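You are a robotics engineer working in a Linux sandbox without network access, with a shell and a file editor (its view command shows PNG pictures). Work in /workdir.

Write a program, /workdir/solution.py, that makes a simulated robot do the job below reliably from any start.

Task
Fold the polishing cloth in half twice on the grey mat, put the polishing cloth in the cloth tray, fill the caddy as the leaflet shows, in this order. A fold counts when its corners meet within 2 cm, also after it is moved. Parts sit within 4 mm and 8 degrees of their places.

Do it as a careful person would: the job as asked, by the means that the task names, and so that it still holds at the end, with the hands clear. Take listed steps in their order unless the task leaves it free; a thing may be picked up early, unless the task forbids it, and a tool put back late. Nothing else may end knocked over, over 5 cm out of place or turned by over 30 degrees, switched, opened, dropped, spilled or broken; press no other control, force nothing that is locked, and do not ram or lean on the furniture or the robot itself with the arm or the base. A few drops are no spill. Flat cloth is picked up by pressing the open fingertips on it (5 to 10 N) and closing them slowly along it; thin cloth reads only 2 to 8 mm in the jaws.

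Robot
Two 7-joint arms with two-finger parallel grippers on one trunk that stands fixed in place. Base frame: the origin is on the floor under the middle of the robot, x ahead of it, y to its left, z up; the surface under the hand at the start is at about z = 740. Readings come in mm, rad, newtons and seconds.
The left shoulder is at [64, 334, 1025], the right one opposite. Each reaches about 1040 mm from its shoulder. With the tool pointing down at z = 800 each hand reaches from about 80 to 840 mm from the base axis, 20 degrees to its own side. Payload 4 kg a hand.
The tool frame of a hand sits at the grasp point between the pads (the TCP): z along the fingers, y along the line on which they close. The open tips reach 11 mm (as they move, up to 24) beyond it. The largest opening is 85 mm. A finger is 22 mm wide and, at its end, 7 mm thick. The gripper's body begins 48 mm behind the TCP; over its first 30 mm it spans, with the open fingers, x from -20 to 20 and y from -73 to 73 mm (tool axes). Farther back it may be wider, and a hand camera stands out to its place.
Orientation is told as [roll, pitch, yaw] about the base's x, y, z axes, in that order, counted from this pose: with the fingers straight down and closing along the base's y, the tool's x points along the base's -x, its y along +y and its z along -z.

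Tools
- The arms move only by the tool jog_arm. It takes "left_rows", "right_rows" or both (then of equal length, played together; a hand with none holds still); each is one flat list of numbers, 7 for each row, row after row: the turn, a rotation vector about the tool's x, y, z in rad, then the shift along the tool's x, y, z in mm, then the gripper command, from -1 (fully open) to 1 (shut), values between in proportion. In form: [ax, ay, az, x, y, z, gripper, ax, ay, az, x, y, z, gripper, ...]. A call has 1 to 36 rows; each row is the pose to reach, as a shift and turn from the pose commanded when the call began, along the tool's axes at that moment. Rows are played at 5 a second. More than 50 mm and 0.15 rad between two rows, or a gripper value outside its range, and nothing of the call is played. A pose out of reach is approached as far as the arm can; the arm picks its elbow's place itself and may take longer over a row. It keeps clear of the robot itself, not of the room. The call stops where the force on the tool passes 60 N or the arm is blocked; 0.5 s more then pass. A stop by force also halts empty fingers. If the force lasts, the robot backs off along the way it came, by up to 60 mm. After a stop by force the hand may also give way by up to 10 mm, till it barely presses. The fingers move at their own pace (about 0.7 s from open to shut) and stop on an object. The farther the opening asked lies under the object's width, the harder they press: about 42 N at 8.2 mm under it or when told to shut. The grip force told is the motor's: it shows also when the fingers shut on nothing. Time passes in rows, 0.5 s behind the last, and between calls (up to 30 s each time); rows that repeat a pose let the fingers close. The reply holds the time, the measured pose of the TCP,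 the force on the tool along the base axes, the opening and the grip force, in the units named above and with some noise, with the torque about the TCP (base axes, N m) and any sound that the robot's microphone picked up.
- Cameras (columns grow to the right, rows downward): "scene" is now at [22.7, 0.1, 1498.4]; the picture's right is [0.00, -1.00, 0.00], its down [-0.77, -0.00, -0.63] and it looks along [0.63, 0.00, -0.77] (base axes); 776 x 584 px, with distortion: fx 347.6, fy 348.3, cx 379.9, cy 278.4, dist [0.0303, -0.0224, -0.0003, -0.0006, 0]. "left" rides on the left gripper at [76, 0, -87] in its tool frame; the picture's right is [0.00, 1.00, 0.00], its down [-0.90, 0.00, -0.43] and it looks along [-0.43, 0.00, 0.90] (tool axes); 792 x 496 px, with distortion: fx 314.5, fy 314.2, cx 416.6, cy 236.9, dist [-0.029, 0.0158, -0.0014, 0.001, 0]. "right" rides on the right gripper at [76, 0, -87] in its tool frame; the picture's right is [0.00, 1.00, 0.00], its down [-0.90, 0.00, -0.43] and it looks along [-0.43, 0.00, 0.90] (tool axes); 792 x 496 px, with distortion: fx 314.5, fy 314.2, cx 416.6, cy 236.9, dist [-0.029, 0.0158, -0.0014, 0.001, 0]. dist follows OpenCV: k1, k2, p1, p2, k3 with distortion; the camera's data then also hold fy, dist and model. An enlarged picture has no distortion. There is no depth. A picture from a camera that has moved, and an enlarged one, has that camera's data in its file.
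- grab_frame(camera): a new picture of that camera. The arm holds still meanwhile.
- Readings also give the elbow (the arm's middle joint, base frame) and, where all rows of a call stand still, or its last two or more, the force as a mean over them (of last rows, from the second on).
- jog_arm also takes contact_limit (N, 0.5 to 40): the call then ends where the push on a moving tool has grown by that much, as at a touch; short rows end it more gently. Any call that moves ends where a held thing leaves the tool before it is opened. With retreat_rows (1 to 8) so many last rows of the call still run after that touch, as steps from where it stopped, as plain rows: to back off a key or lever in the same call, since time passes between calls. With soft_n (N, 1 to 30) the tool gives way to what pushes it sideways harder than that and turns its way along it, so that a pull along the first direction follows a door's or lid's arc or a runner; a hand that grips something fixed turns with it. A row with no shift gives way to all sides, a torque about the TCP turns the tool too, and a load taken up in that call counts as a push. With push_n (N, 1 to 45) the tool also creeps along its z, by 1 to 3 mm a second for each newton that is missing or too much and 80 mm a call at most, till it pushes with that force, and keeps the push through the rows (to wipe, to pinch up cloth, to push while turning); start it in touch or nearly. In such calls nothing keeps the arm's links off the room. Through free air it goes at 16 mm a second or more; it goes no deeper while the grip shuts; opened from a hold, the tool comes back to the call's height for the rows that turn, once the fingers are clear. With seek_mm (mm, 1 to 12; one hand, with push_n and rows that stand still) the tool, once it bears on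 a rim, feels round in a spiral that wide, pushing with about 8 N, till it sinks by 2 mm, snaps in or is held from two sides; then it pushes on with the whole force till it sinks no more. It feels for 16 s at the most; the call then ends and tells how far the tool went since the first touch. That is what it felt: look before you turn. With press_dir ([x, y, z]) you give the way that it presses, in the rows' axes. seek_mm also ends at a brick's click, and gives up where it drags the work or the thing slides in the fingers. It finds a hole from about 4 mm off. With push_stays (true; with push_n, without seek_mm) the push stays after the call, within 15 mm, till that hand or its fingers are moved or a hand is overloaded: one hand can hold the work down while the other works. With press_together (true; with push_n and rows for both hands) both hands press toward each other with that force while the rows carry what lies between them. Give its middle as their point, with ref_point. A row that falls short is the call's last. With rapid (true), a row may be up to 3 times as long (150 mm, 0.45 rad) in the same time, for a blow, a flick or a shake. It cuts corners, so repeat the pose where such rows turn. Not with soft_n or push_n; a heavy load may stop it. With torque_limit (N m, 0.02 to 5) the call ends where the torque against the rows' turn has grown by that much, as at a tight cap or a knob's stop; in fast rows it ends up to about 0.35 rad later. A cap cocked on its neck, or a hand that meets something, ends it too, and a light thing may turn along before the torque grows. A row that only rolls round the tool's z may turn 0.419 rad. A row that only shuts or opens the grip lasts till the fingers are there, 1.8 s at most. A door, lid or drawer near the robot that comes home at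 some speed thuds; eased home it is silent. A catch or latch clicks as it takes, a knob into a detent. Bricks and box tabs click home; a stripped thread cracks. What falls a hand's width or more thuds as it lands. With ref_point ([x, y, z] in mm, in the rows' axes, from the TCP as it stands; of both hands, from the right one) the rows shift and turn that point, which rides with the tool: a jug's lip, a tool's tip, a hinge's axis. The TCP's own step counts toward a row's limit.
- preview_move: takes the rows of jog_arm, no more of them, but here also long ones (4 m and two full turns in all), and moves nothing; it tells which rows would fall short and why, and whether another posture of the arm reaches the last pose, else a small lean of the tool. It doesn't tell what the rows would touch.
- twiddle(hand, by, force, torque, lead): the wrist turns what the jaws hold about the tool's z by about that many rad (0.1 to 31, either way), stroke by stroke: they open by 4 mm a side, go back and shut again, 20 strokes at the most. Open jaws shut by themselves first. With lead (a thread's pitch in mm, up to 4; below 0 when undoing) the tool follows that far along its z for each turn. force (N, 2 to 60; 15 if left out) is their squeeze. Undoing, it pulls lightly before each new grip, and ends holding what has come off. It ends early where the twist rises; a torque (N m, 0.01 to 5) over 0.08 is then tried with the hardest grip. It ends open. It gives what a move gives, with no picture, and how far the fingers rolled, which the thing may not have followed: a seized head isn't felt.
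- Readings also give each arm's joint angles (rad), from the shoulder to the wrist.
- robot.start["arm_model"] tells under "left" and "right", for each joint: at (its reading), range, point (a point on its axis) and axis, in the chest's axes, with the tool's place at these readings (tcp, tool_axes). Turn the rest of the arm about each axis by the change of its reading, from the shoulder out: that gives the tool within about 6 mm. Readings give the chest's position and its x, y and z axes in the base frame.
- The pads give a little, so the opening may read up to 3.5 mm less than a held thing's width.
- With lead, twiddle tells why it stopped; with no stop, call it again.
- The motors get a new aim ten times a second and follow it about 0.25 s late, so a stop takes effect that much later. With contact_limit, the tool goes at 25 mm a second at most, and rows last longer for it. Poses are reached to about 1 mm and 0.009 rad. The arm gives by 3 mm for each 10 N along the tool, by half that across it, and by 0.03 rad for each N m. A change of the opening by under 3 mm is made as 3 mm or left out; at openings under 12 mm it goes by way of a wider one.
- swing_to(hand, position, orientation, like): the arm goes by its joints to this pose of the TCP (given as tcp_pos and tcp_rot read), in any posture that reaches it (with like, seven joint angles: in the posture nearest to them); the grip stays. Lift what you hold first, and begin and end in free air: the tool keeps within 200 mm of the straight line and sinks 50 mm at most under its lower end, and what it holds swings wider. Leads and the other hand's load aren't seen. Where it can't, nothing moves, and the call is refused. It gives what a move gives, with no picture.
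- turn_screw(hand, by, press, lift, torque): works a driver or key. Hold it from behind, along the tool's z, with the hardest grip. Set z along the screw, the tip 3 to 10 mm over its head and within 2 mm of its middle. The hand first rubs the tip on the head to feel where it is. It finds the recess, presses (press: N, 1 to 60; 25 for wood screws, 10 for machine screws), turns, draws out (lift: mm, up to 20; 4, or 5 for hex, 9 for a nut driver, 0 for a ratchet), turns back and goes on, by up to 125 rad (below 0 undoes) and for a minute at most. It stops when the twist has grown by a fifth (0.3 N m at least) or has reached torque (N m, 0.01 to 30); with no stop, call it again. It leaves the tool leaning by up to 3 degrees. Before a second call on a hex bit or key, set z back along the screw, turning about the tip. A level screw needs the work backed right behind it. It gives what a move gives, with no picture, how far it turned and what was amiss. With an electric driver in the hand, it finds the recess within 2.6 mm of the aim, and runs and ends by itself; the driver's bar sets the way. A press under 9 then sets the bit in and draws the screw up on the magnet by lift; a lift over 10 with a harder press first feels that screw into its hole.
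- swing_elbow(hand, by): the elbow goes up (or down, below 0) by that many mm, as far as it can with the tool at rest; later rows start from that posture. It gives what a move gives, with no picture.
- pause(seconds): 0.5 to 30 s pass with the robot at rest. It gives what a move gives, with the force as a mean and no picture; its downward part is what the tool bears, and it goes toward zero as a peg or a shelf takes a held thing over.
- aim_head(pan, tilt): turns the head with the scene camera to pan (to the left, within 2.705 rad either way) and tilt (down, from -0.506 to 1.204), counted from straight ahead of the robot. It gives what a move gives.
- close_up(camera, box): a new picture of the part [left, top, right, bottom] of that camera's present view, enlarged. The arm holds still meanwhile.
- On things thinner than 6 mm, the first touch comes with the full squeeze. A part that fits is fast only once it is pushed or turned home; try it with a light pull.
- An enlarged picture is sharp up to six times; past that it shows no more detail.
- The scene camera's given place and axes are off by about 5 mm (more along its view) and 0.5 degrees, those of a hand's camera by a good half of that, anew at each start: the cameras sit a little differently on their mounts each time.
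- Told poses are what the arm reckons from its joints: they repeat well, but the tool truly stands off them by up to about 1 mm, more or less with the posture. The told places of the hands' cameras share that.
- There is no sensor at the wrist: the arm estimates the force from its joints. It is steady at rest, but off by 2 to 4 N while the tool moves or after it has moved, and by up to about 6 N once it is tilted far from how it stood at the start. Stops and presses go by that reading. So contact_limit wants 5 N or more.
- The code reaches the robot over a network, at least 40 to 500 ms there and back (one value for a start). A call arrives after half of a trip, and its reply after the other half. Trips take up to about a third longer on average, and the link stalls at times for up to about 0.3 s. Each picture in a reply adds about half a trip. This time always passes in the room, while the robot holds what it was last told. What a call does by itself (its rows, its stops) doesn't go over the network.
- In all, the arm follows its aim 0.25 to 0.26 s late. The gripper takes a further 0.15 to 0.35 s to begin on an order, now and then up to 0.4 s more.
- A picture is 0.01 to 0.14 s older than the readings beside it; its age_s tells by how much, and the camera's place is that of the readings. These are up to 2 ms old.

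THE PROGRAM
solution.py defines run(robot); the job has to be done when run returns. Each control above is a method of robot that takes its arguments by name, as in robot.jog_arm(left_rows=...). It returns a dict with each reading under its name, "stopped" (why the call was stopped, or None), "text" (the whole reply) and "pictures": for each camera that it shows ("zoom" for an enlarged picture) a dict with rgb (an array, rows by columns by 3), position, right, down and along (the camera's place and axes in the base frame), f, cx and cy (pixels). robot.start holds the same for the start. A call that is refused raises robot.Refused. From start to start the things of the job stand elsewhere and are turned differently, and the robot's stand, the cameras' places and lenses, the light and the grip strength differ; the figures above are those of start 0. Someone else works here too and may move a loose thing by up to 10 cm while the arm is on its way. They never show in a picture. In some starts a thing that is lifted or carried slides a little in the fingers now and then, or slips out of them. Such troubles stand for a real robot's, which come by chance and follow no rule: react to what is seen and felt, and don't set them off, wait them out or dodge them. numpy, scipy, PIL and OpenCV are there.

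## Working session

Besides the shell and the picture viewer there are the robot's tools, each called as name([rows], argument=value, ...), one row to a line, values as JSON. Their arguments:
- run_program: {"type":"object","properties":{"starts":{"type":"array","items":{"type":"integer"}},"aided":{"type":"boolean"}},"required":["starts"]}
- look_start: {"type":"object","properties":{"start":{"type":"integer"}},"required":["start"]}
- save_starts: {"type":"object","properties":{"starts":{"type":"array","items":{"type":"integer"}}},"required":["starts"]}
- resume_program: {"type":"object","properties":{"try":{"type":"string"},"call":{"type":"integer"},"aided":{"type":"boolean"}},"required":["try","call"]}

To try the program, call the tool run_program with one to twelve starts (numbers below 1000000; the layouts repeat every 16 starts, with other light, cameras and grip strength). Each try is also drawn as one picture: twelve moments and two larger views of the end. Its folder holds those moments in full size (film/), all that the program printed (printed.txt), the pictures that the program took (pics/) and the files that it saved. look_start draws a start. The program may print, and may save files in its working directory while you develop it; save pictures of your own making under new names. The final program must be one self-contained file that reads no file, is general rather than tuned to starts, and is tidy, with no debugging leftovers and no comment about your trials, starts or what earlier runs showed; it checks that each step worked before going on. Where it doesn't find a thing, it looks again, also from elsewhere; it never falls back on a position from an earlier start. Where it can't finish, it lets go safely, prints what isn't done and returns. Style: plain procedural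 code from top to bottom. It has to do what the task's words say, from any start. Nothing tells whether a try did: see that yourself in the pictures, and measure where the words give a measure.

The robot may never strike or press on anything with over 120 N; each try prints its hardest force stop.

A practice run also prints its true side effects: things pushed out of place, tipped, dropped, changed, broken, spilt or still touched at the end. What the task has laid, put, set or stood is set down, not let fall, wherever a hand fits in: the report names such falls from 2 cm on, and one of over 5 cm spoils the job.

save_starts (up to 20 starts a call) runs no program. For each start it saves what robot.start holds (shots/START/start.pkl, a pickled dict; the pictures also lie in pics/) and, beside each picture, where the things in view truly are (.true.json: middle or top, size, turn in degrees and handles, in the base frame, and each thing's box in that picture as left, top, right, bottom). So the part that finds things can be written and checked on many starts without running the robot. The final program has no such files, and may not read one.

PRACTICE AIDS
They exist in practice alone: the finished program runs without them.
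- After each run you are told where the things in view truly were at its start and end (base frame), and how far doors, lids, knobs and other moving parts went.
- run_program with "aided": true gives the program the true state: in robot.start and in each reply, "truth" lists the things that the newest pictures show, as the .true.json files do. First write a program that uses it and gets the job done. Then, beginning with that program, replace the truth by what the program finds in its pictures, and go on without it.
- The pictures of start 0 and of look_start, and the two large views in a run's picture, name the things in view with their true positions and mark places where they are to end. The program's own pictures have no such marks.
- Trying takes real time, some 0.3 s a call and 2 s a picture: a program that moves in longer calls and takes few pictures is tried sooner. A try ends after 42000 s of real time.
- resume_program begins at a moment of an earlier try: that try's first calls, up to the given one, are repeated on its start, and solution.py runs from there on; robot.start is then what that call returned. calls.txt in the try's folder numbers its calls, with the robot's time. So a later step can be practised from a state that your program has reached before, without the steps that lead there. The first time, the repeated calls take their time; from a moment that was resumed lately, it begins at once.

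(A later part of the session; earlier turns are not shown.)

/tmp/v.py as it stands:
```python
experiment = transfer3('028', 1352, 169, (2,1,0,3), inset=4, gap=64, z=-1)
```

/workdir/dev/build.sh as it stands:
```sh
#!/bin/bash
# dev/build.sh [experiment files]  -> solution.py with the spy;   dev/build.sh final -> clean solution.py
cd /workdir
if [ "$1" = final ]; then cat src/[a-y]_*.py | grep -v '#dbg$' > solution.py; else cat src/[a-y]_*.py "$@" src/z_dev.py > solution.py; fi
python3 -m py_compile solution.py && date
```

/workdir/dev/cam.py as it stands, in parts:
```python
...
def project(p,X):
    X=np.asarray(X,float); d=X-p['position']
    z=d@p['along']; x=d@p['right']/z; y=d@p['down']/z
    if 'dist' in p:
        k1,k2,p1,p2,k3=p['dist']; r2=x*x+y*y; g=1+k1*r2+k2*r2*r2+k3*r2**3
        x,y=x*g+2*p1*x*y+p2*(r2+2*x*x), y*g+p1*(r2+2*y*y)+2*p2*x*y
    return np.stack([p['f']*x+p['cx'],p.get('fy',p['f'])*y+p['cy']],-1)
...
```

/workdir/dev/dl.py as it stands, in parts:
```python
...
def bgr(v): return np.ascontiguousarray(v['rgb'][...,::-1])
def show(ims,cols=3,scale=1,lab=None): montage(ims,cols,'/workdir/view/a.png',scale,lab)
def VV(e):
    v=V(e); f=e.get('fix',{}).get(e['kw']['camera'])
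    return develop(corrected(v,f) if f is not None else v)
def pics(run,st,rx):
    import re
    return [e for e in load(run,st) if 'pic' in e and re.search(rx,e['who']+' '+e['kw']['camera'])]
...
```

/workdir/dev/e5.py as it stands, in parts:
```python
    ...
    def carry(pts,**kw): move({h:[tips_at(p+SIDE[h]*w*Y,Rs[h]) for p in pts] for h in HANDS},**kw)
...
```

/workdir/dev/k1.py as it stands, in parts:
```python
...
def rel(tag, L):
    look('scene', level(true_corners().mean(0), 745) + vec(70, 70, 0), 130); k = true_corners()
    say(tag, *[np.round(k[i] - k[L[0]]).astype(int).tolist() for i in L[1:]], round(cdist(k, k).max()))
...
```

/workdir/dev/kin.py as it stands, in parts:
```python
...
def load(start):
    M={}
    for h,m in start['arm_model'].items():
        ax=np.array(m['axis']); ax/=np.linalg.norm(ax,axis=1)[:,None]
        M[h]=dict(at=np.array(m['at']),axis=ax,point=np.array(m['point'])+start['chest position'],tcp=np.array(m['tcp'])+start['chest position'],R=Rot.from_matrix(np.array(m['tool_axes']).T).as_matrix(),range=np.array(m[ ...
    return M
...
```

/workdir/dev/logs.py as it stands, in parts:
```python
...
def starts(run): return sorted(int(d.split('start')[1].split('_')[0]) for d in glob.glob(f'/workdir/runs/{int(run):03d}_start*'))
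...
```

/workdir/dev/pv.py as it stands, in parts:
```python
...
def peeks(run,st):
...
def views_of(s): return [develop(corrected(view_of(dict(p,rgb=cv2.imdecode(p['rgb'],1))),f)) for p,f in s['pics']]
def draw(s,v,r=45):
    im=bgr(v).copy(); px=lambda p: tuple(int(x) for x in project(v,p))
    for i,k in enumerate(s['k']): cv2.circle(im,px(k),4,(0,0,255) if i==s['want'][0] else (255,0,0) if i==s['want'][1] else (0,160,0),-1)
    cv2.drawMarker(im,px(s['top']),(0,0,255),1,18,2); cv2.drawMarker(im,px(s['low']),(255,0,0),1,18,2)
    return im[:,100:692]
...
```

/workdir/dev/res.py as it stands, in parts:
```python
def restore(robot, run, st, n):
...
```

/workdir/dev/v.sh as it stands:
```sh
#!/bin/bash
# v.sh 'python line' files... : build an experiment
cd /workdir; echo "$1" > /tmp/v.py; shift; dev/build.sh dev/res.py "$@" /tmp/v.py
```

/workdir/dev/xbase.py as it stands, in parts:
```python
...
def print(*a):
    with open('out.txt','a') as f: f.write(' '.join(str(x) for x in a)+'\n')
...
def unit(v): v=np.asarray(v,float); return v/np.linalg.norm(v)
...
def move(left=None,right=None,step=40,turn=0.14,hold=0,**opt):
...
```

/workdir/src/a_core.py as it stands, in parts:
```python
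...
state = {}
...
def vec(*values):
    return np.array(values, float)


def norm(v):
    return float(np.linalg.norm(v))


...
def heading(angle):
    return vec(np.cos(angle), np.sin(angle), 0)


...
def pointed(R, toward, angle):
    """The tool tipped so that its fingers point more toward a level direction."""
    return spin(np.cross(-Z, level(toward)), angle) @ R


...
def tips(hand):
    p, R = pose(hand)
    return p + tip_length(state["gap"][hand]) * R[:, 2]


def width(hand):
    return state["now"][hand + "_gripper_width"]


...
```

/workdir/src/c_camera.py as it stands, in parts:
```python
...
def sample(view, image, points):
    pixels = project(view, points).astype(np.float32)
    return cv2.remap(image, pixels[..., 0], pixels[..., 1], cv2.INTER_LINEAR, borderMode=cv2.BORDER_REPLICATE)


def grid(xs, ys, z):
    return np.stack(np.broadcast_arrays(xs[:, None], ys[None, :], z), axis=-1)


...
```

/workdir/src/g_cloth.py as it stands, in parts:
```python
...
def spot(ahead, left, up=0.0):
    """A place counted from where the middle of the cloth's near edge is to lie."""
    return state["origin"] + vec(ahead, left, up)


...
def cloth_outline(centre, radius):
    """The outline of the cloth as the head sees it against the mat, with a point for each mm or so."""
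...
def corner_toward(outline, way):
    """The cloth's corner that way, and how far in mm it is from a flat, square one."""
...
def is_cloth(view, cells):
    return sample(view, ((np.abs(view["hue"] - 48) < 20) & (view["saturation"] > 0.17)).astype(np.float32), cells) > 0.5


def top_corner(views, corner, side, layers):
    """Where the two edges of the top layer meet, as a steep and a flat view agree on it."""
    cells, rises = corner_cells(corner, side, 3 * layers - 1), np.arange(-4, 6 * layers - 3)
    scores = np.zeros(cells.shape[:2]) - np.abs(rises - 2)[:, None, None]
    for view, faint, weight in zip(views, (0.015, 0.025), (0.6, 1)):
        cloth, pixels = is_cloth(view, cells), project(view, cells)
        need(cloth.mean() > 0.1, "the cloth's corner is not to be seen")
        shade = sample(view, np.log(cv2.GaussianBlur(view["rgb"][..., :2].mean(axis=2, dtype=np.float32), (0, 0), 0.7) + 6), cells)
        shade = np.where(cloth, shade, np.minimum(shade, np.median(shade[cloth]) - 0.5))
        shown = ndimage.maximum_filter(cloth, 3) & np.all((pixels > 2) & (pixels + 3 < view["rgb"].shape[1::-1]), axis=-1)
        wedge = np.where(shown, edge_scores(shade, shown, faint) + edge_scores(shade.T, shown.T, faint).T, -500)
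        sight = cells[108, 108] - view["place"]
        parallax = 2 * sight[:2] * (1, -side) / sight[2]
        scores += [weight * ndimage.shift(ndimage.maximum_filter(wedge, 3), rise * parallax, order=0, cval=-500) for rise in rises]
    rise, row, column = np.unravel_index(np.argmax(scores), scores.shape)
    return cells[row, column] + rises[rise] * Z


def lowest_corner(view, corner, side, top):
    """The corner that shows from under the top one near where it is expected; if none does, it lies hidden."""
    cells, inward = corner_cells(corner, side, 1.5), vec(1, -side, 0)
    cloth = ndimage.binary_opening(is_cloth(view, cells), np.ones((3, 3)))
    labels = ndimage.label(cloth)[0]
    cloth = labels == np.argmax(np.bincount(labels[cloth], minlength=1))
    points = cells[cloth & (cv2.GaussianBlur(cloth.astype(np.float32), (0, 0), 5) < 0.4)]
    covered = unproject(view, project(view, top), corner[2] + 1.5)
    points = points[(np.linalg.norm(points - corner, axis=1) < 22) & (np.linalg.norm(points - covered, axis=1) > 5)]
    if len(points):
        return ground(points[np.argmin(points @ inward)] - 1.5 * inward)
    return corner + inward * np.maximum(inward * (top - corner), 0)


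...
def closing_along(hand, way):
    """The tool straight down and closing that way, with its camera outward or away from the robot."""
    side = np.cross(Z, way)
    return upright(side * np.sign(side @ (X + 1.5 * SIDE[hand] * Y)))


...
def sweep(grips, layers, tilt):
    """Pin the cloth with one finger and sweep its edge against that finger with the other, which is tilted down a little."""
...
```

View /workdir/view/a.png

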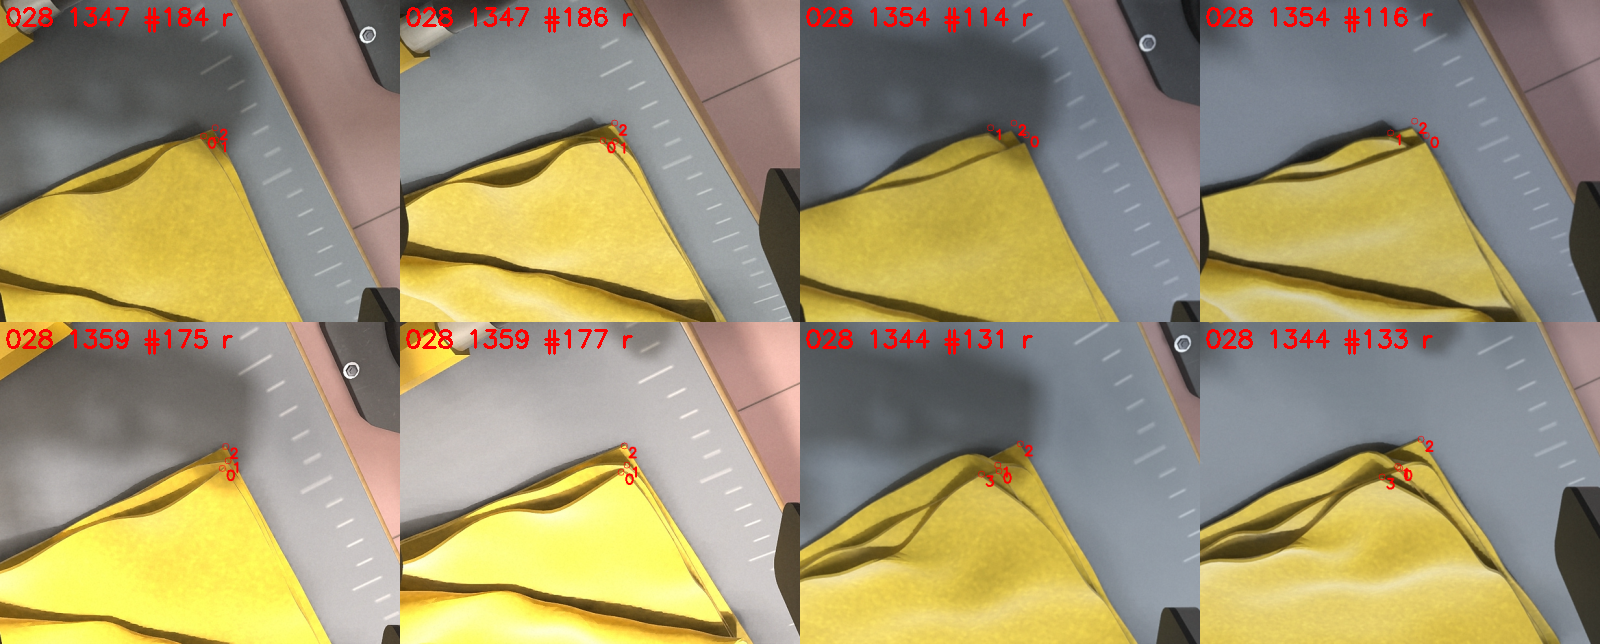

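```bash
cd /workdir; cat > dev/f1.py <<'EOF'
# f1.py RUN.. : first-fold landing against the grips
import sys; a=sys.argv[1:]; sys.argv=sys.argv[:1]
exec(open('/workdir/dev/pv.py').read())
f=lambda v:'%3d,%3d,%2d'%tuple(np.round(v))
for run in a:
  for st in starts(run):
    S=[s for s in peeks(run,st) if s['k'] is not None and s['layers']==2]
    if not S: continue
    L=load(run,st); n=S[0]['n']
    E=[e for e in L if e['n']<n and e['who'].startswith('cloth_outline<lay_out')][-1]
    J=[e for e in L if e['n']<E['n'] and 'left_tcp_pos' in e['r']][-1]; k0=np.array([t for t in E['r']['truth'] if t['name']=='polishing cloth'][0]['own_corners'])
    S0=pickle.loads(E['state']); state.update(S0); state['now']=J['r']; t=f'{st} '
    for s in S[:2]:
        h=s['hand']; top,low=s['want']
        t+=f"| {h[0]} c{top} b{S0['pinching'][h]} W{width(h):4.1f} tip {f(k0[top]-tips(h))} land {f(s['k'][top]-s['k'][low])} lowmove {f(s['k'][low]-k0[low])} "
    print(t,'span %.0f'%norm(tips('left')-tips('right')))
EOF
python3 dev/f1.py 028
```

```text
1344 | l c0 b32 W 1.9 tip  -1, -5, 1 land -18,-22, 4 lowmove  14, -1, 0 | r c1 b32 W 2.3 tip  -1, -2, 6 land  19,-15, 7 lowmove  -6, -4,-6  span 291
1345 | l c0 b35 W 1.6 tip   0,  1, 2 land  -8,-22, 7 lowmove  19,  1, 0 | r c1 b32 W 2.5 tip   0,  0, 8 land  17, -8, 9 lowmove -10, -2, 0  span 302
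1346 | l c1 b32 W 1.7 tip   0,  0, 1 land  14,-15, 2 lowmove   0,  1, 0 | r c0 b32 W 1.7 tip  -2,-13, 9 land -14, -2, 0 lowmove  -1,  0, 0  span 283
1347 | l c0 b32 W 2.0 tip   0,  2,-2 land -19,-19, 5 lowmove  10, -4, 0 | r c1 b32 W 2.4 tip  -1,  2, 6 land  11, -6, 5 lowmove  -7, -1,-2  span 279
1348 | l c0 b32 W 1.5 tip  -3, -2, 7 land  -3,-19, 8 lowmove   6, -1, 0 | r c1 b32 W 1.9 tip  -4, -2, 8 land  17,-13,10 lowmove -10, -5, 0  span 277
1349 | l c0 b32 W 1.2 tip   0,  1, 0 land -11,-17,-2 lowmove  29,  1, 2 | r c1 b32 W 2.0 tip  -1,  1, 7 land  31,-12,10 lowmove -18, -2, 0  span 299
1352 | l c0 b32 W 1.7 tip   0, -1, 3 land -15,-22,12 lowmove  19,  0, 0 | r c1 b32 W 2.8 tip   0, -3, 6 land  22,-12, 5 lowmove -12, -3,-3  span 303
1354 | l c0 b32 W 1.6 tip  -1,  0,10 land  -5,-23, 8 lowmove   6,  1, 0 | r c1 b32 W 2.4 tip  -1,  2, 9 land  17,-10,10 lowmove  -8, -1,-5  span 274
1355 | l c0 b32 W 1.7 tip  -1, -2,-1 land  -8,-13, 0 lowmove   7,  0, 0 | r c1 b32 W 2.0 tip  -3,  9, 8 land   8, -4,10 lowmove  -6, -2,-7  span 281
1357 | l c3 b32 W 1.5 tip   0, -3,-1 land -12,-42, 0 lowmove  11,  3, 0 | r c2 b35 W 1.5 tip   0,  0,12 land  -9,-12,15 lowmove   0, -2, 0  span 282
1358 | l c3 b32 W 2.0 tip  -1,  0,-1 land  18,-10, 2 lowmove  -2,  0, 0 | r c0 b32 W 1.5 tip   0, -3, 5 land   5, -8,10 lowmove  -4, -5, 0  span 306
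1359 | l c0 b32 W 1.7 tip   0,  3, 1 land -13,-17,10 lowmove  20, -1, 0 | r c1 b32 W 2.3 tip  -2,  2, 6 land  18, -4,10 lowmove -14, -2, 0  span 303
```

```bash
cd /workdir; cat > dev/pe.py <<'EOF'
# pe.py RUN.. : cache the score volumes of top_corner for offline tests -> /tmp/pe_RUN.pkl
import sys; a=sys.argv[1:]; sys.argv=sys.argv[:1]
exec(open('/workdir/dev/pv.py').read())
import inspect
src=open('/workdir/src/g_cloth.py').read(); src=src[src.index('def top_corner'):src.index('def lowest_corner')]
src=src[:src.index('    rise, row, column')]+'    return scores.astype(np.float16), cells, rises\n'; exec(src.replace('def top_corner','def volume'))
for run in a:
    out=[]
    for st in starts(run):
        for s in peeks(run,st):
            if s['k'] is None: continue
            sc,cells,rises=volume(views_of(s),s['corner'],s['side'],s['layers'])
            out.append(dict({k:v for k,v in s.items() if k!='pics'},sc=sc.max(0),ar=rises[sc.argmax(0)].astype(np.int8),cells=cells.astype(np.float32)))
    pickle.dump(out,open(f'/tmp/pe_{run}.pkl','wb')); print(run,len(out))
EOF
time python3 dev/pe.py 028; cat > /tmp/t.py <<'EOF'
import pickle,numpy as np
S=pickle.load(open('/tmp/pe_028.pkl','rb'))
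S=[s for s in S if np.linalg.norm(s['k'][s['want'][0]]-s['top'])<60]
def est(s,T,rad=18):
    sc=s['sc'].astype(float); c=s['cells'][...,:2]; i=np.unravel_index(sc.argmax(),sc.shape)
    w=np.exp((sc-sc.max())/T)*(np.linalg.norm(c-c[i],axis=-1)<rad); return (c*w[...,None]).sum((0,1))/w.sum()
for T in (.01,1,2,3,4,6,8,12):
    t=f'{T:5} '
    for name,sel in (('1l',lambda s:s['layers']==2 and s['side']==1),('1r',lambda s:s['layers']==2 and s['side']==-1),('2',lambda s:s['layers']==4)):
        E=np.array([(est(s,T)-s['k'][s['want'][0]][:2])*(1,-s['side']) for s in S if sel(s)]); d=np.linalg.norm(E,axis=1)
        t+=f"| {name} n{len(E)} mean {np.round(E.mean(0),1)} sd {np.round(E.std(0),1)} 50/90/max {np.round(np.percentile(d,[50,90,100]),1)} "
    print(t)
EOF
python3 /tmp/t.py
```

```text
028 135
 0.01 | 1l n38 mean [-1.7 -1.1] sd [2.2 1.8] 50/90/max [2.5 5.5 7.8] | 1r n38 mean [-3.3 -0.5] sd [5.4 4.4] 50/90/max [ 7.8 10.9 11.7] | 2 n48 mean [-0.3 -1.1] sd [1.3 2.5] 50/90/max [1.8 4.5 8.3] 
    1 | 1l n38 mean [-1.4 -0.9] sd [2.1 1.7] 50/90/max [2.  5.  7.7] | 1r n38 mean [-2.8 -0.3] sd [5.1 4.4] 50/90/max [ 7.2 10.7 11.6] | 2 n48 mean [-0.2 -0.9] sd [1.1 2.1] 50/90/max [1.6 3.8 7.1] 
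    2 | 1l n38 mean [-1.2 -0.8] sd [2.2 1.7] 50/90/max [1.9 4.8 7.9] | 1r n38 mean [-2.6 -0.1] sd [4.9 4.3] 50/90/max [ 6.4 10.2 11.5] | 2 n48 mean [-0.1 -0.9] sd [1.2 1.9] 50/90/max [1.5 3.5 6.4] 
    3 | 1l n38 mean [-1.1 -0.7] sd [2.2 1.7] 50/90/max [1.8 4.6 8.1] | 1r n38 mean [-2.5  0.2] sd [4.7 4.1] 50/90/max [ 5.9 10.  11.1] | 2 n48 mean [-0.  -0.9] sd [1.3 1.7] 50/90/max [1.6 3.4 6.3] 
    4 | 1l n38 mean [-1.  -0.6] sd [2.3 1.7] 50/90/max [1.9 4.4 8.1] | 1r n38 mean [-2.3  0.4] sd [4.5 4. ] 50/90/max [ 5.5 10.  10.9] | 2 n48 mean [ 0. -1.] sd [1.4 1.6] 50/90/max [1.7 3.4 6.1] 
    6 | 1l n38 mean [-0.7 -0.4] sd [2.4 1.9] 50/90/max [2.3 4.3 8. ] | 1r n38 mean [-2.1  0.7] sd [4.2 3.8] 50/90/max [ 5.   9.7 10.8] | 2 n48 mean [ 0.1 -1.2] sd [1.5 1.6] 50/90/max [1.9 3.9 6. ] 
    8 | 1l n38 mean [-0.5 -0.3] sd [2.4 2. ] 50/90/max [2.3 4.4 7.9] | 1r n38 mean [-1.9  0.9] sd [4.  3.6] 50/90/max [ 5.   9.3 10.6] | 2 n48 mean [ 0.1 -1.4] sd [1.7 1.6] 50/90/max [2.2 4.3 6.1] 
   12 | 1l n38 mean [-0.1 -0. ] sd [2.6 2.2] 50/90/max [2.7 4.7 7.5] | 1r n38 mean [-1.6  1.2] sd [3.9 3.5] 50/90/max [ 4.6  8.8 10.4] | 2 n48 mean [ 0.2 -1.6] sd [1.9 1.7] 50/90/max [2.7 4.7 6.3] 
real	0m28.214s
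user	0m27.791s
sys	0m0.741s
```

```bash
cd /workdir; cat > /tmp/t2.py <<'EOF'
import sys; sys.argv=sys.argv[:1]
exec(open('/workdir/dev/pv.py').read())
S=[s for st in starts('028') for s in peeks('028',st) if s['layers']==2 and s['side']==-1]
S=[s for s in S if norm((s['top']-s['k'][s['want'][0]])[:2])>7.5][::2][:8]
ims=[]
for s in S:
    for v in views_of(s):
        im=draw(s,v); c=project(v,s['k'][s['want'][0]]).astype(int)-(100,0); c=np.clip(c,140,(592-140,496-140)); ims.append(im[c[1]-140:c[1]+140,c[0]-140:c[0]+140])
show(ims,cols=6,scale=.9,lab=[f"{s['st']}:{s['n']}" for s in S for _ in (0,1)])
EOF
python3 /tmp/t2.py
```

```text
(no output)
```

View /workdir/view/a.png

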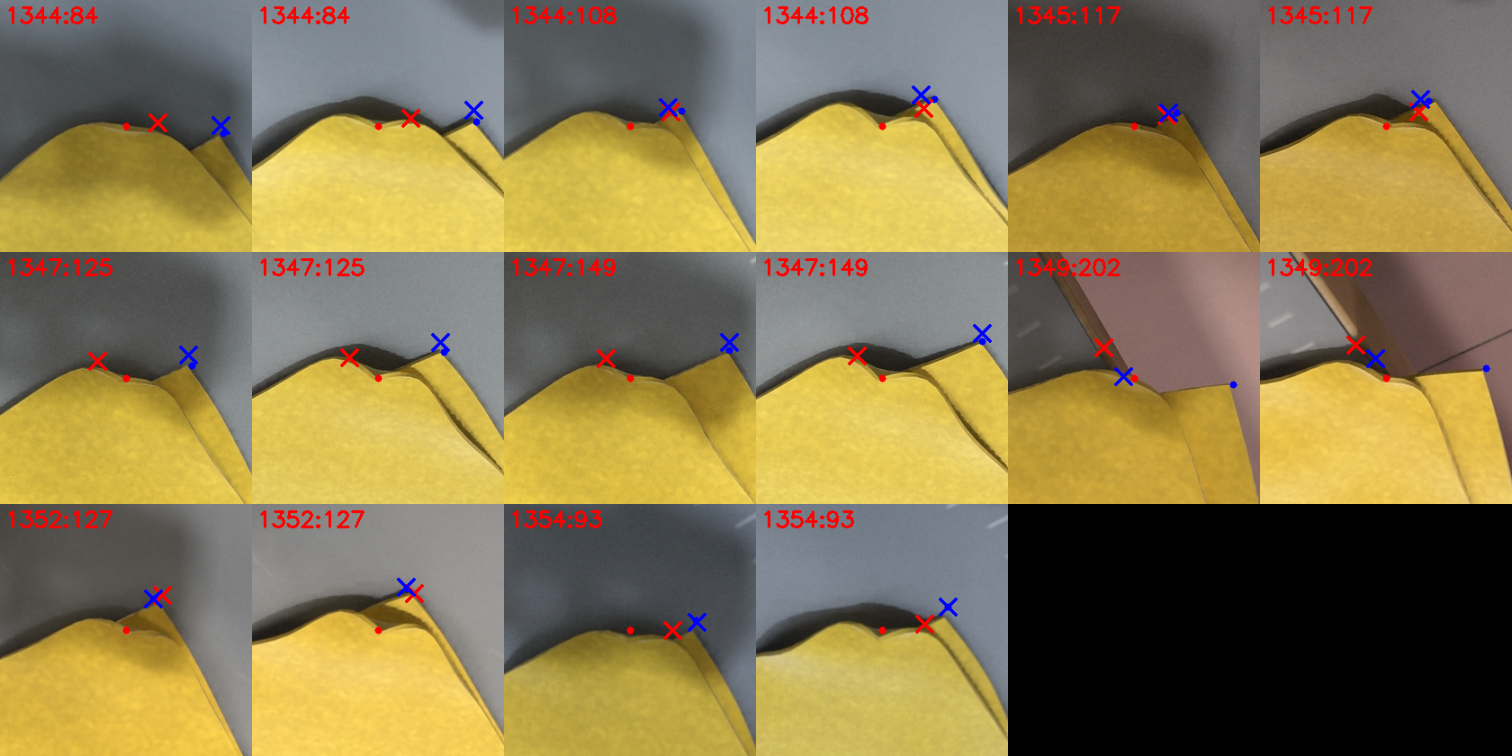

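```bash
cd /workdir; cat > /tmp/t.py <<'EOF'
import pickle,numpy as np
S=pickle.load(open('/tmp/pe_028.pkl','rb'))
S=[s for s in S if np.linalg.norm(s['k'][s['want'][0]]-s['top'])<60]
r,c_=np.indices(S[0]['sc'].shape)
def est(s,e,g=0,rad=25):
    sc=s['sc'].astype(float); c=s['cells'][...,:2]; i=np.unravel_index(sc.argmax(),sc.shape); sc=np.where(np.linalg.norm(c-c[i],axis=-1)<rad,sc,-1e4)
    return np.mean([c[np.unravel_index((sc+k*e*(r-c_)+g*(r+c_)).argmax(),sc.shape)] for k in (1,-1)],axis=0)
for e,g in [(e,g) for g in (0,.2,.4) for e in (0,.2,.4,.6,.8,1.0)]:
    t=f'{e:4} {g:3}'
    for name,sel in (('1l',lambda s:s['layers']==2 and s['side']==1),('1r',lambda s:s['layers']==2 and s['side']==-1),('2',lambda s:s['layers']==4)):
        E=np.array([(est(s,e,g)-s['k'][s['want'][0]][:2])*(1,-s['side']) for s in S if sel(s)]); d=np.linalg.norm(E,axis=1)
        t+=f"| {name} m{np.round(E.mean(0),1)} sd{np.round(E.std(0),1)} {np.round(np.percentile(d,[50,90,100]),1)} "
    print(t)
EOF
python3 /tmp/t.py
```

```text
   0   0| 1l m[-1.9 -1.3] sd[2.1 1.8] [2.6 5.5 7.9] | 1r m[-3.7 -0.5] sd[5.4 4.4] [ 8.1 11.  12.4] | 2 m[-0.5 -1.2] sd[1.4 2.5] [1.9 4.6 8.6] 
 0.2   0| 1l m[-1.8 -1.2] sd[2.1 2. ] [2.5 6.1 7.8] | 1r m[-3.4 -0.5] sd[4.6 4. ] [ 6.4 10.8 11.8] | 2 m[-0.3 -1.1] sd[1.5 2.2] [2.  3.9 8.2] 
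 0.4   0| 1l m[-1.7 -1.4] sd[2.1 1.9] [2.6 5.5 7.9] | 1r m[-2.2 -1.1] sd[4.1 3.8] [ 3.9 10.9 12.3] | 2 m[-0.2 -1. ] sd[1.5 1.9] [1.9 3.6 7.6] 
 0.6   0| 1l m[-1.8 -1.4] sd[2.4 2.3] [ 2.6  6.2 11.3] | 1r m[-1.8 -0.9] sd[3.2 3.1] [ 3.3  8.  10.8] | 2 m[-0.2 -1. ] sd[1.5 2. ] [1.9 3.5 7.9] 
 0.8   0| 1l m[-1.8 -1.2] sd[2.5 2.7] [ 2.6  6.6 11.1] | 1r m[-1.7 -0.6] sd[2.8 2.8] [3.1 6.4 9.8] | 2 m[-0.  -1.2] sd[1.7 2.3] [2.1 5.1 7.7] 
 1.0   0| 1l m[-1.7 -1.1] sd[3.  3.3] [ 3.1  8.  10.8] | 1r m[-1.7 -0.4] sd[2.8 2.6] [3.2 6.3 9.4] | 2 m[ 0.  -1.5] sd[1.9 2.6] [2.6 5.9 8.8] 
   0 0.2| 1l m[-1.3 -0.6] sd[2.2 1.9] [2.1 4.3 7.8] | 1r m[-2.4 -0.5] sd[5.3 4.5] [ 7.7 10.6 11.2] | 2 m[ 0.4 -0.1] sd[1.4 1.7] [1.7 2.9 6. ] 
 0.2 0.2| 1l m[-1.5 -0.7] sd[2.1 1.7] [2.3 4.4 7.5] | 1r m[-2.8  0. ] sd[4.4 3.7] [ 5.8 10.4 11.5] | 2 m[ 0.3 -0.4] sd[1.4 1.8] [1.7 3.3 6.2] 
 0.4 0.2| 1l m[-1.4 -0.8] sd[2.  1.8] [2.  4.7 7.3] | 1r m[-1.4 -0.7] sd[3.5 3.6] [ 3.3  9.1 11.5] | 2 m[ 0.3 -0.5] sd[1.4 1.8] [1.7 3.3 6.2] 
 0.6 0.2| 1l m[-1.5 -0.4] sd[2.3 2.1] [2.2 5.7 9.4] | 1r m[-1.3 -0.3] sd[3.2 3.1] [ 2.9  8.1 11. ] | 2 m[ 0.3 -0.4] sd[1.5 1.7] [1.9 3.1 5.9] 
 0.8 0.2| 1l m[-1.5 -0.4] sd[2.5 2.5] [ 2.4  5.  10.7] | 1r m[-1.1  0.1] sd[2.8 2.8] [2.8 6.4 9.4] | 2 m[ 0.4 -0.4] sd[1.6 2.2] [1.9 4.5 7. ] 
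 1.0 0.2| 1l m[-1.4 -0.4] sd[2.8 3. ] [ 2.7  7.2 10.6] | 1r m[-1.   0.2] sd[2.8 2.9] [3.1 6.3 9.2] | 2 m[ 0.6 -0.4] sd[1.8 2.6] [2.1 5.2 7.7] 
   0 0.4| 1l m[-0.8  0.3] sd[2.3 1.7] [2.  4.  7.7] | 1r m[-1.4  0.6] sd[4.9 4.8] [ 6.9 10.4 11.8] | 2 m[0.7 0.5] sd[1.4 1.7] [1.8 3.2 5.9] 
 0.2 0.4| 1l m[-0.8  0.1] sd[2.1 1.6] [1.7 4.2 7.2] | 1r m[-1.6  0.8] sd[4.  3.7] [ 3.7  9.3 11.3] | 2 m[0.8 0.4] sd[1.5 1.4] [1.7 3.  6.7] 
 0.4 0.4| 1l m[-0.9  0.2] sd[2.1 1.6] [1.7 4.2 7.2] | 1r m[-0.7  0.6] sd[3.5 3.5] [ 3.1  8.8 11.5] | 2 m[0.8 0.4] sd[1.6 1.4] [1.9 2.8 7.5] 
 0.6 0.4| 1l m[-1.   0.5] sd[2.3 1.9] [1.9 4.5 9.2] | 1r m[-0.5  0.7] sd[2.9 3.3] [ 2.7  7.6 11.6] | 2 m[0.9 0.6] sd[1.5 1.4] [2.  3.2 6.4] 
 0.8 0.4| 1l m[-1.   0.5] sd[2.3 1.8] [2.  4.5 9.2] | 1r m[-0.3  1.1] sd[2.5 2.9] [2.9 6.6 9.3] | 2 m[1.  0.7] sd[1.6 2. ] [2.1 3.9 7.3] 
 1.0 0.4| 1l m[-0.9  0.6] sd[2.7 2.5] [ 2.5  4.7 11.1] | 1r m[-0.   1.3] sd[2.7 2.8] [3.5 6.2 9.3] | 2 m[1.4 0.6] sd[1.9 2.5] [2.9 5.2 7.6] 
```

```bash
cd /workdir; cat > /tmp/t3.py <<'EOF'
import sys; sys.argv=sys.argv[:1]
exec(open('/workdir/dev/pv.py').read())
ims=[];lab=[]
for st in starts('028'):
    for e in pics('028',st,'cloth_outline<folded_outline')[:2]:
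        v=VV(e); k=np.array([t for t in e['r']['truth'] if t['name']=='polishing cloth'][0]['own_corners']); c=k[np.argmin(k[:,0]+k[:,1])]
        cells=grid(c[0]+np.arange(-15,180),c[1]+np.arange(-15,180),c[2]+6)
        sh=sample(v,np.log(v['value']+.02),cells); m=is_cloth(v,cells)
        inner=ndimage.binary_erosion(ndimage.binary_fill_holes(m),iterations=30)
        d=ndimage.grey_closing(sh,13)-sh
        g=ndimage.gaussian_gradient_magnitude(sh,1)
        print(st,e['n'],'FLIP' if cdist(k,k).max()>100 else '    ',inner.sum(),[int((d[inner]>t).sum()) for t in (.05,.1,.2,.3)],[int((g[inner]>t).sum()) for t in (.015,.03,.05)])
        im=sample(v,bgr(v),cells)[::-1,::-1]; ims.append(np.ascontiguousarray(im)); lab.append(f"{st}")
show(ims,cols=8,scale=.9,lab=lab)
EOF
python3 /tmp/t3.py
```

```text
1344 147      10376 [4, 0, 0, 0] [0, 0, 0]
1344 157      10526 [14, 4, 0, 0] [77, 55, 37]
1345 146      9803 [226, 0, 0, 0] [171, 0, 0]
1345 156      10420 [0, 0, 0, 0] [28, 0, 0]
1346 174      10368 [0, 0, 0, 0] [1, 0, 0]
1346 184      9880 [9, 5, 2, 2] [39, 21, 16]
1347 190 FLIP 9846 [1433, 736, 476, 365] [1647, 1062, 805]
1347 200 FLIP 9279 [1280, 1013, 814, 679] [1735, 1387, 1166]
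1348 150      8914 [35, 0, 0, 0] [6, 0, 0]
1348 160      10835 [95, 78, 59, 46] [164, 132, 105]
1349 378      9534 [47, 0, 0, 0] [10, 0, 0]
1349 388      10076 [0, 0, 0, 0] [0, 0, 0]
1352 169      10068 [0, 0, 0, 0] [0, 0, 0]
1352 179      10797 [663, 533, 358, 227] [1016, 858, 680]
1354 120 FLIP 9650 [1400, 886, 624, 502] [1749, 1214, 958]
1354 130 FLIP 10176 [1343, 1095, 870, 729] [1810, 1465, 1233]
1355 127      9730 [169, 69, 7, 0] [162, 47, 7]
1355 137      9967 [0, 0, 0, 0] [0, 0, 0]
1357 175      10661 [0, 0, 0, 0] [0, 0, 0]
1357 185      12159 [248, 189, 79, 28] [413, 282, 163]
1358 173      9908 [0, 0, 0, 0] [0, 0, 0]
1358 183      9173 [0, 0, 0, 0] [0, 0, 0]
1359 191 FLIP 9798 [1542, 900, 500, 407] [1879, 1161, 844]
1359 201 FLIP 10023 [1053, 806, 625, 524] [1445, 1080, 902]
```

View /workdir/view/a.png

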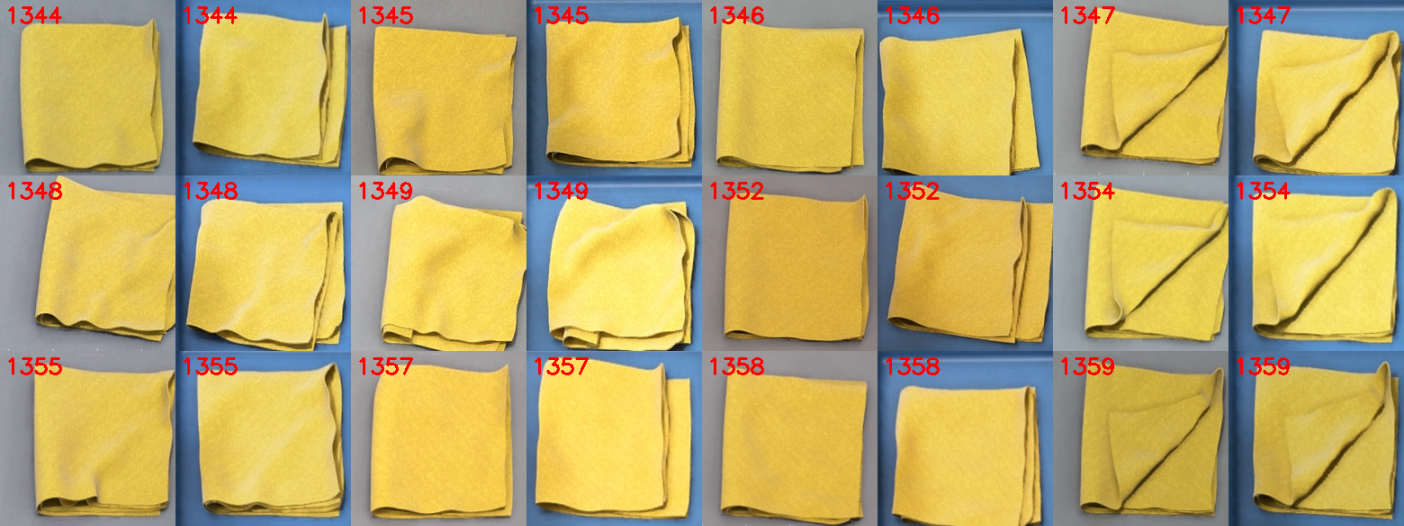

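```bash
cd /workdir; cat > dev/k5.py <<'EOF'

def transfer4(run, st, n, L, bites, shift=0):
    def experiment(robot):
        restore(robot, run, st, n)
        outline = cloth_outline(spot(80, 130), 280)
        far, near = (corner_toward(outline, Y + side * X)[0] for side in (1, -1))
        crease = outline[np.argmin(np.linalg.norm(outline - (far + near) / 2 + 5 * X, axis=1))]
        inward = np.cross(unit(far - near), Z)
        for k, bite in enumerate(bites):
            if k: move({"left": [(state["aim"]["left"][0] + 3 * Z, None, 24), (state["aim"]["left"][0] + 25 * Z,)]}, step=10)
            sweep({"left": (crease, inward, bite)}, 3, 0.07); rel(f'bite {bite} W {width("left")}', L)
        left = heading(state["tray turn"] + np.pi / 2)
        R, end = pointed(closing_along("left", left), -left, 0.5), state["tray"] + 67 * left
        way = [tips("left") + vec(20, 10, 30), tips("left") + vec(20, 60, 70)]
        carry({"left": [(p, R) for p in way]}, step=25); rel(f'lifted W {width("left")}', L)
    return experiment
EOF
dev/v.sh "experiment = transfer4('028', 1352, 169, (2,1,0,3), (28, 28))" dev/k1.py dev/k5.py
```

```text
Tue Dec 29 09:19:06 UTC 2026
```

resume_program(try="028_start1352", call=169, aided=true)

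```text
start 1352: the program ran to its end; ended at 387 s after 13 calls; force stops 0; side effects: cl cloth is still touched; picture: runs/037_start1352/film.png
truly, at the start (base frame, mm): polishing cloth middle [412.0, -34.0, 760.0], its own corners [[500.0, -40.0, 747.0], [452.0, -116.0, 741.0], [325.0, -32.0, 741.0], [425.0, 73.0, 741.0]], 24% lying open; grey mat top [598.0, -85.0, 740.0], turned -90.0 degrees; tray top [468.0, 250.0, 744.0], turned -90.0 degrees; four-hole caddy middle [412.0, -268.0, 754.0], turned 172.0 degrees; cleaner bottle middle [476.0, -525.0, 796.0], turned -143.0 degrees; dust blower middle [633.0, -353.0, 804.0], turned -52.0 degrees; swab tube middle [603.0, -209.0, 782.0], turned 22.0 degrees; lens brush middle [318.0, -409.0, 748.0], turned 84.0 degrees; caddy leaflet middle [789.0, -287.0, 873.0], turned -89.0 degrees; cloth tray middle [468.0, 250.0, 751.0], turned -90.0 degrees
truly, at the end (base frame, mm): polishing cloth middle [439.0, -104.0, 766.0], its own corners [[347.0, -140.0, 746.0], [357.0, -165.0, 748.0], [354.0, -165.0, 743.0], [355.0, -130.0, 749.0]], 22% lying open; tray top [468.0, 250.0, 744.0], turned -90.0 degrees; four-hole caddy middle [411.0, -378.0, 754.0], turned 172.0 degrees; cleaner bottle middle [476.0, -525.0, 796.0], turned -143.0 degrees; dust blower middle [615.0, -367.0, 804.0], turned -52.0 degrees; swab tube middle [515.0, -345.0, 782.0], turned 22.0 degrees; lens brush middle [318.0, -409.0, 748.0], turned 84.0 degrees; cloth tray middle [468.0, 250.0, 751.0], turned -90.0 degrees; caddy leaflet middle [789.0, -287.0, 873.0], turned -89.0 degrees
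bite 28 W 2.8 [3, -1, 6] [-9, 14, 5] [-7, 20, 11] 24
bite 28 W 5.3 [3, -2, 6] [-12, 18, 4] [-10, 25, 11] 30
lifted W 2.5 [3, 0, 5] [-7, 25, 3] [1, 35, 6] 36
```

```bash
cd /workdir; dev/v.sh "experiment = transfer4('028', 1352, 169, (2,1,0,3), (19,))" dev/k1.py dev/k5.py
```

```text
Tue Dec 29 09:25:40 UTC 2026
```

resume_program(try="028_start1352", call=169, aided=true)

```text
start 1352: the program ran to its end; ended at 378 s after 7 calls; force stops 0; side effects: none; picture: runs/038_start1352/film.png
truly, at the start (base frame, mm): polishing cloth middle [412.0, -34.0, 760.0], its own corners [[500.0, -40.0, 747.0], [452.0, -116.0, 741.0], [325.0, -32.0, 741.0], [425.0, 73.0, 741.0]], 24% lying open; grey mat top [598.0, -85.0, 740.0], turned -90.0 degrees; tray top [468.0, 250.0, 744.0], turned -90.0 degrees; four-hole caddy middle [412.0, -268.0, 754.0], turned 172.0 degrees; cleaner bottle middle [476.0, -525.0, 796.0], turned -143.0 degrees; dust blower middle [633.0, -353.0, 804.0], turned -52.0 degrees; swab tube middle [603.0, -209.0, 782.0], turned 22.0 degrees; lens brush middle [318.0, -409.0, 748.0], turned 84.0 degrees; caddy leaflet middle [789.0, -287.0, 873.0], turned -89.0 degrees; cloth tray middle [468.0, 250.0, 751.0], turned -90.0 degrees
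truly, at the end (base frame, mm): polishing cloth middle [430.0, -173.0, 744.0], its own corners [[351.0, -241.0, 747.0], [356.0, -245.0, 748.0], [353.0, -244.0, 742.0], [352.0, -237.0, 754.0]], 26% lying open; tray top [468.0, 250.0, 744.0], turned -90.0 degrees; four-hole caddy middle [411.0, -378.0, 754.0], turned 172.0 degrees; cleaner bottle middle [476.0, -525.0, 796.0], turned -143.0 degrees; dust blower middle [615.0, -367.0, 804.0], turned -52.0 degrees; swab tube middle [515.0, -345.0, 782.0], turned 22.0 degrees; lens brush middle [318.0, -409.0, 748.0], turned 84.0 degrees; cloth tray middle [468.0, 250.0, 751.0], turned -90.0 degrees; caddy leaflet middle [789.0, -287.0, 873.0], turned -89.0 degrees
bite 19 W 0.0 [3, -1, 6] [-2, 3, 6] [-1, 7, 12] 14
    try: (globals().get('experiment') or main_run)(Spy(robot))
         ~~~~~~~~~~~~~~~~~~~~~~~~~~~~~~~~~~~~~~~~~^^^^^^^^^^^^
  File "solution.py", line 1842, in experiment
    carry({"left": [(p, R) for p in way]}, step=25); rel(f'lifted W {width("left")}', L)
    ~~~~~^^^^^^^^^^^^^^^^^^^^^^^^^^^^^^^^^^^^^^^^^^
  File "solution.py", line 1265, in carry
    need(all(width(hand) > 0.7 for hand in ways), "the cloth slipped")
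    ~~~~^^^^^^^^^^^^^^^^^^^^^^^^^^^^^^^^^^^^^^^^^^^^^^^^^^^^^^^^^^^^^^
  File "solution.py", line 66, in need
    raise Failed(trouble)
<run_path>.Failed: the cloth slipped
```

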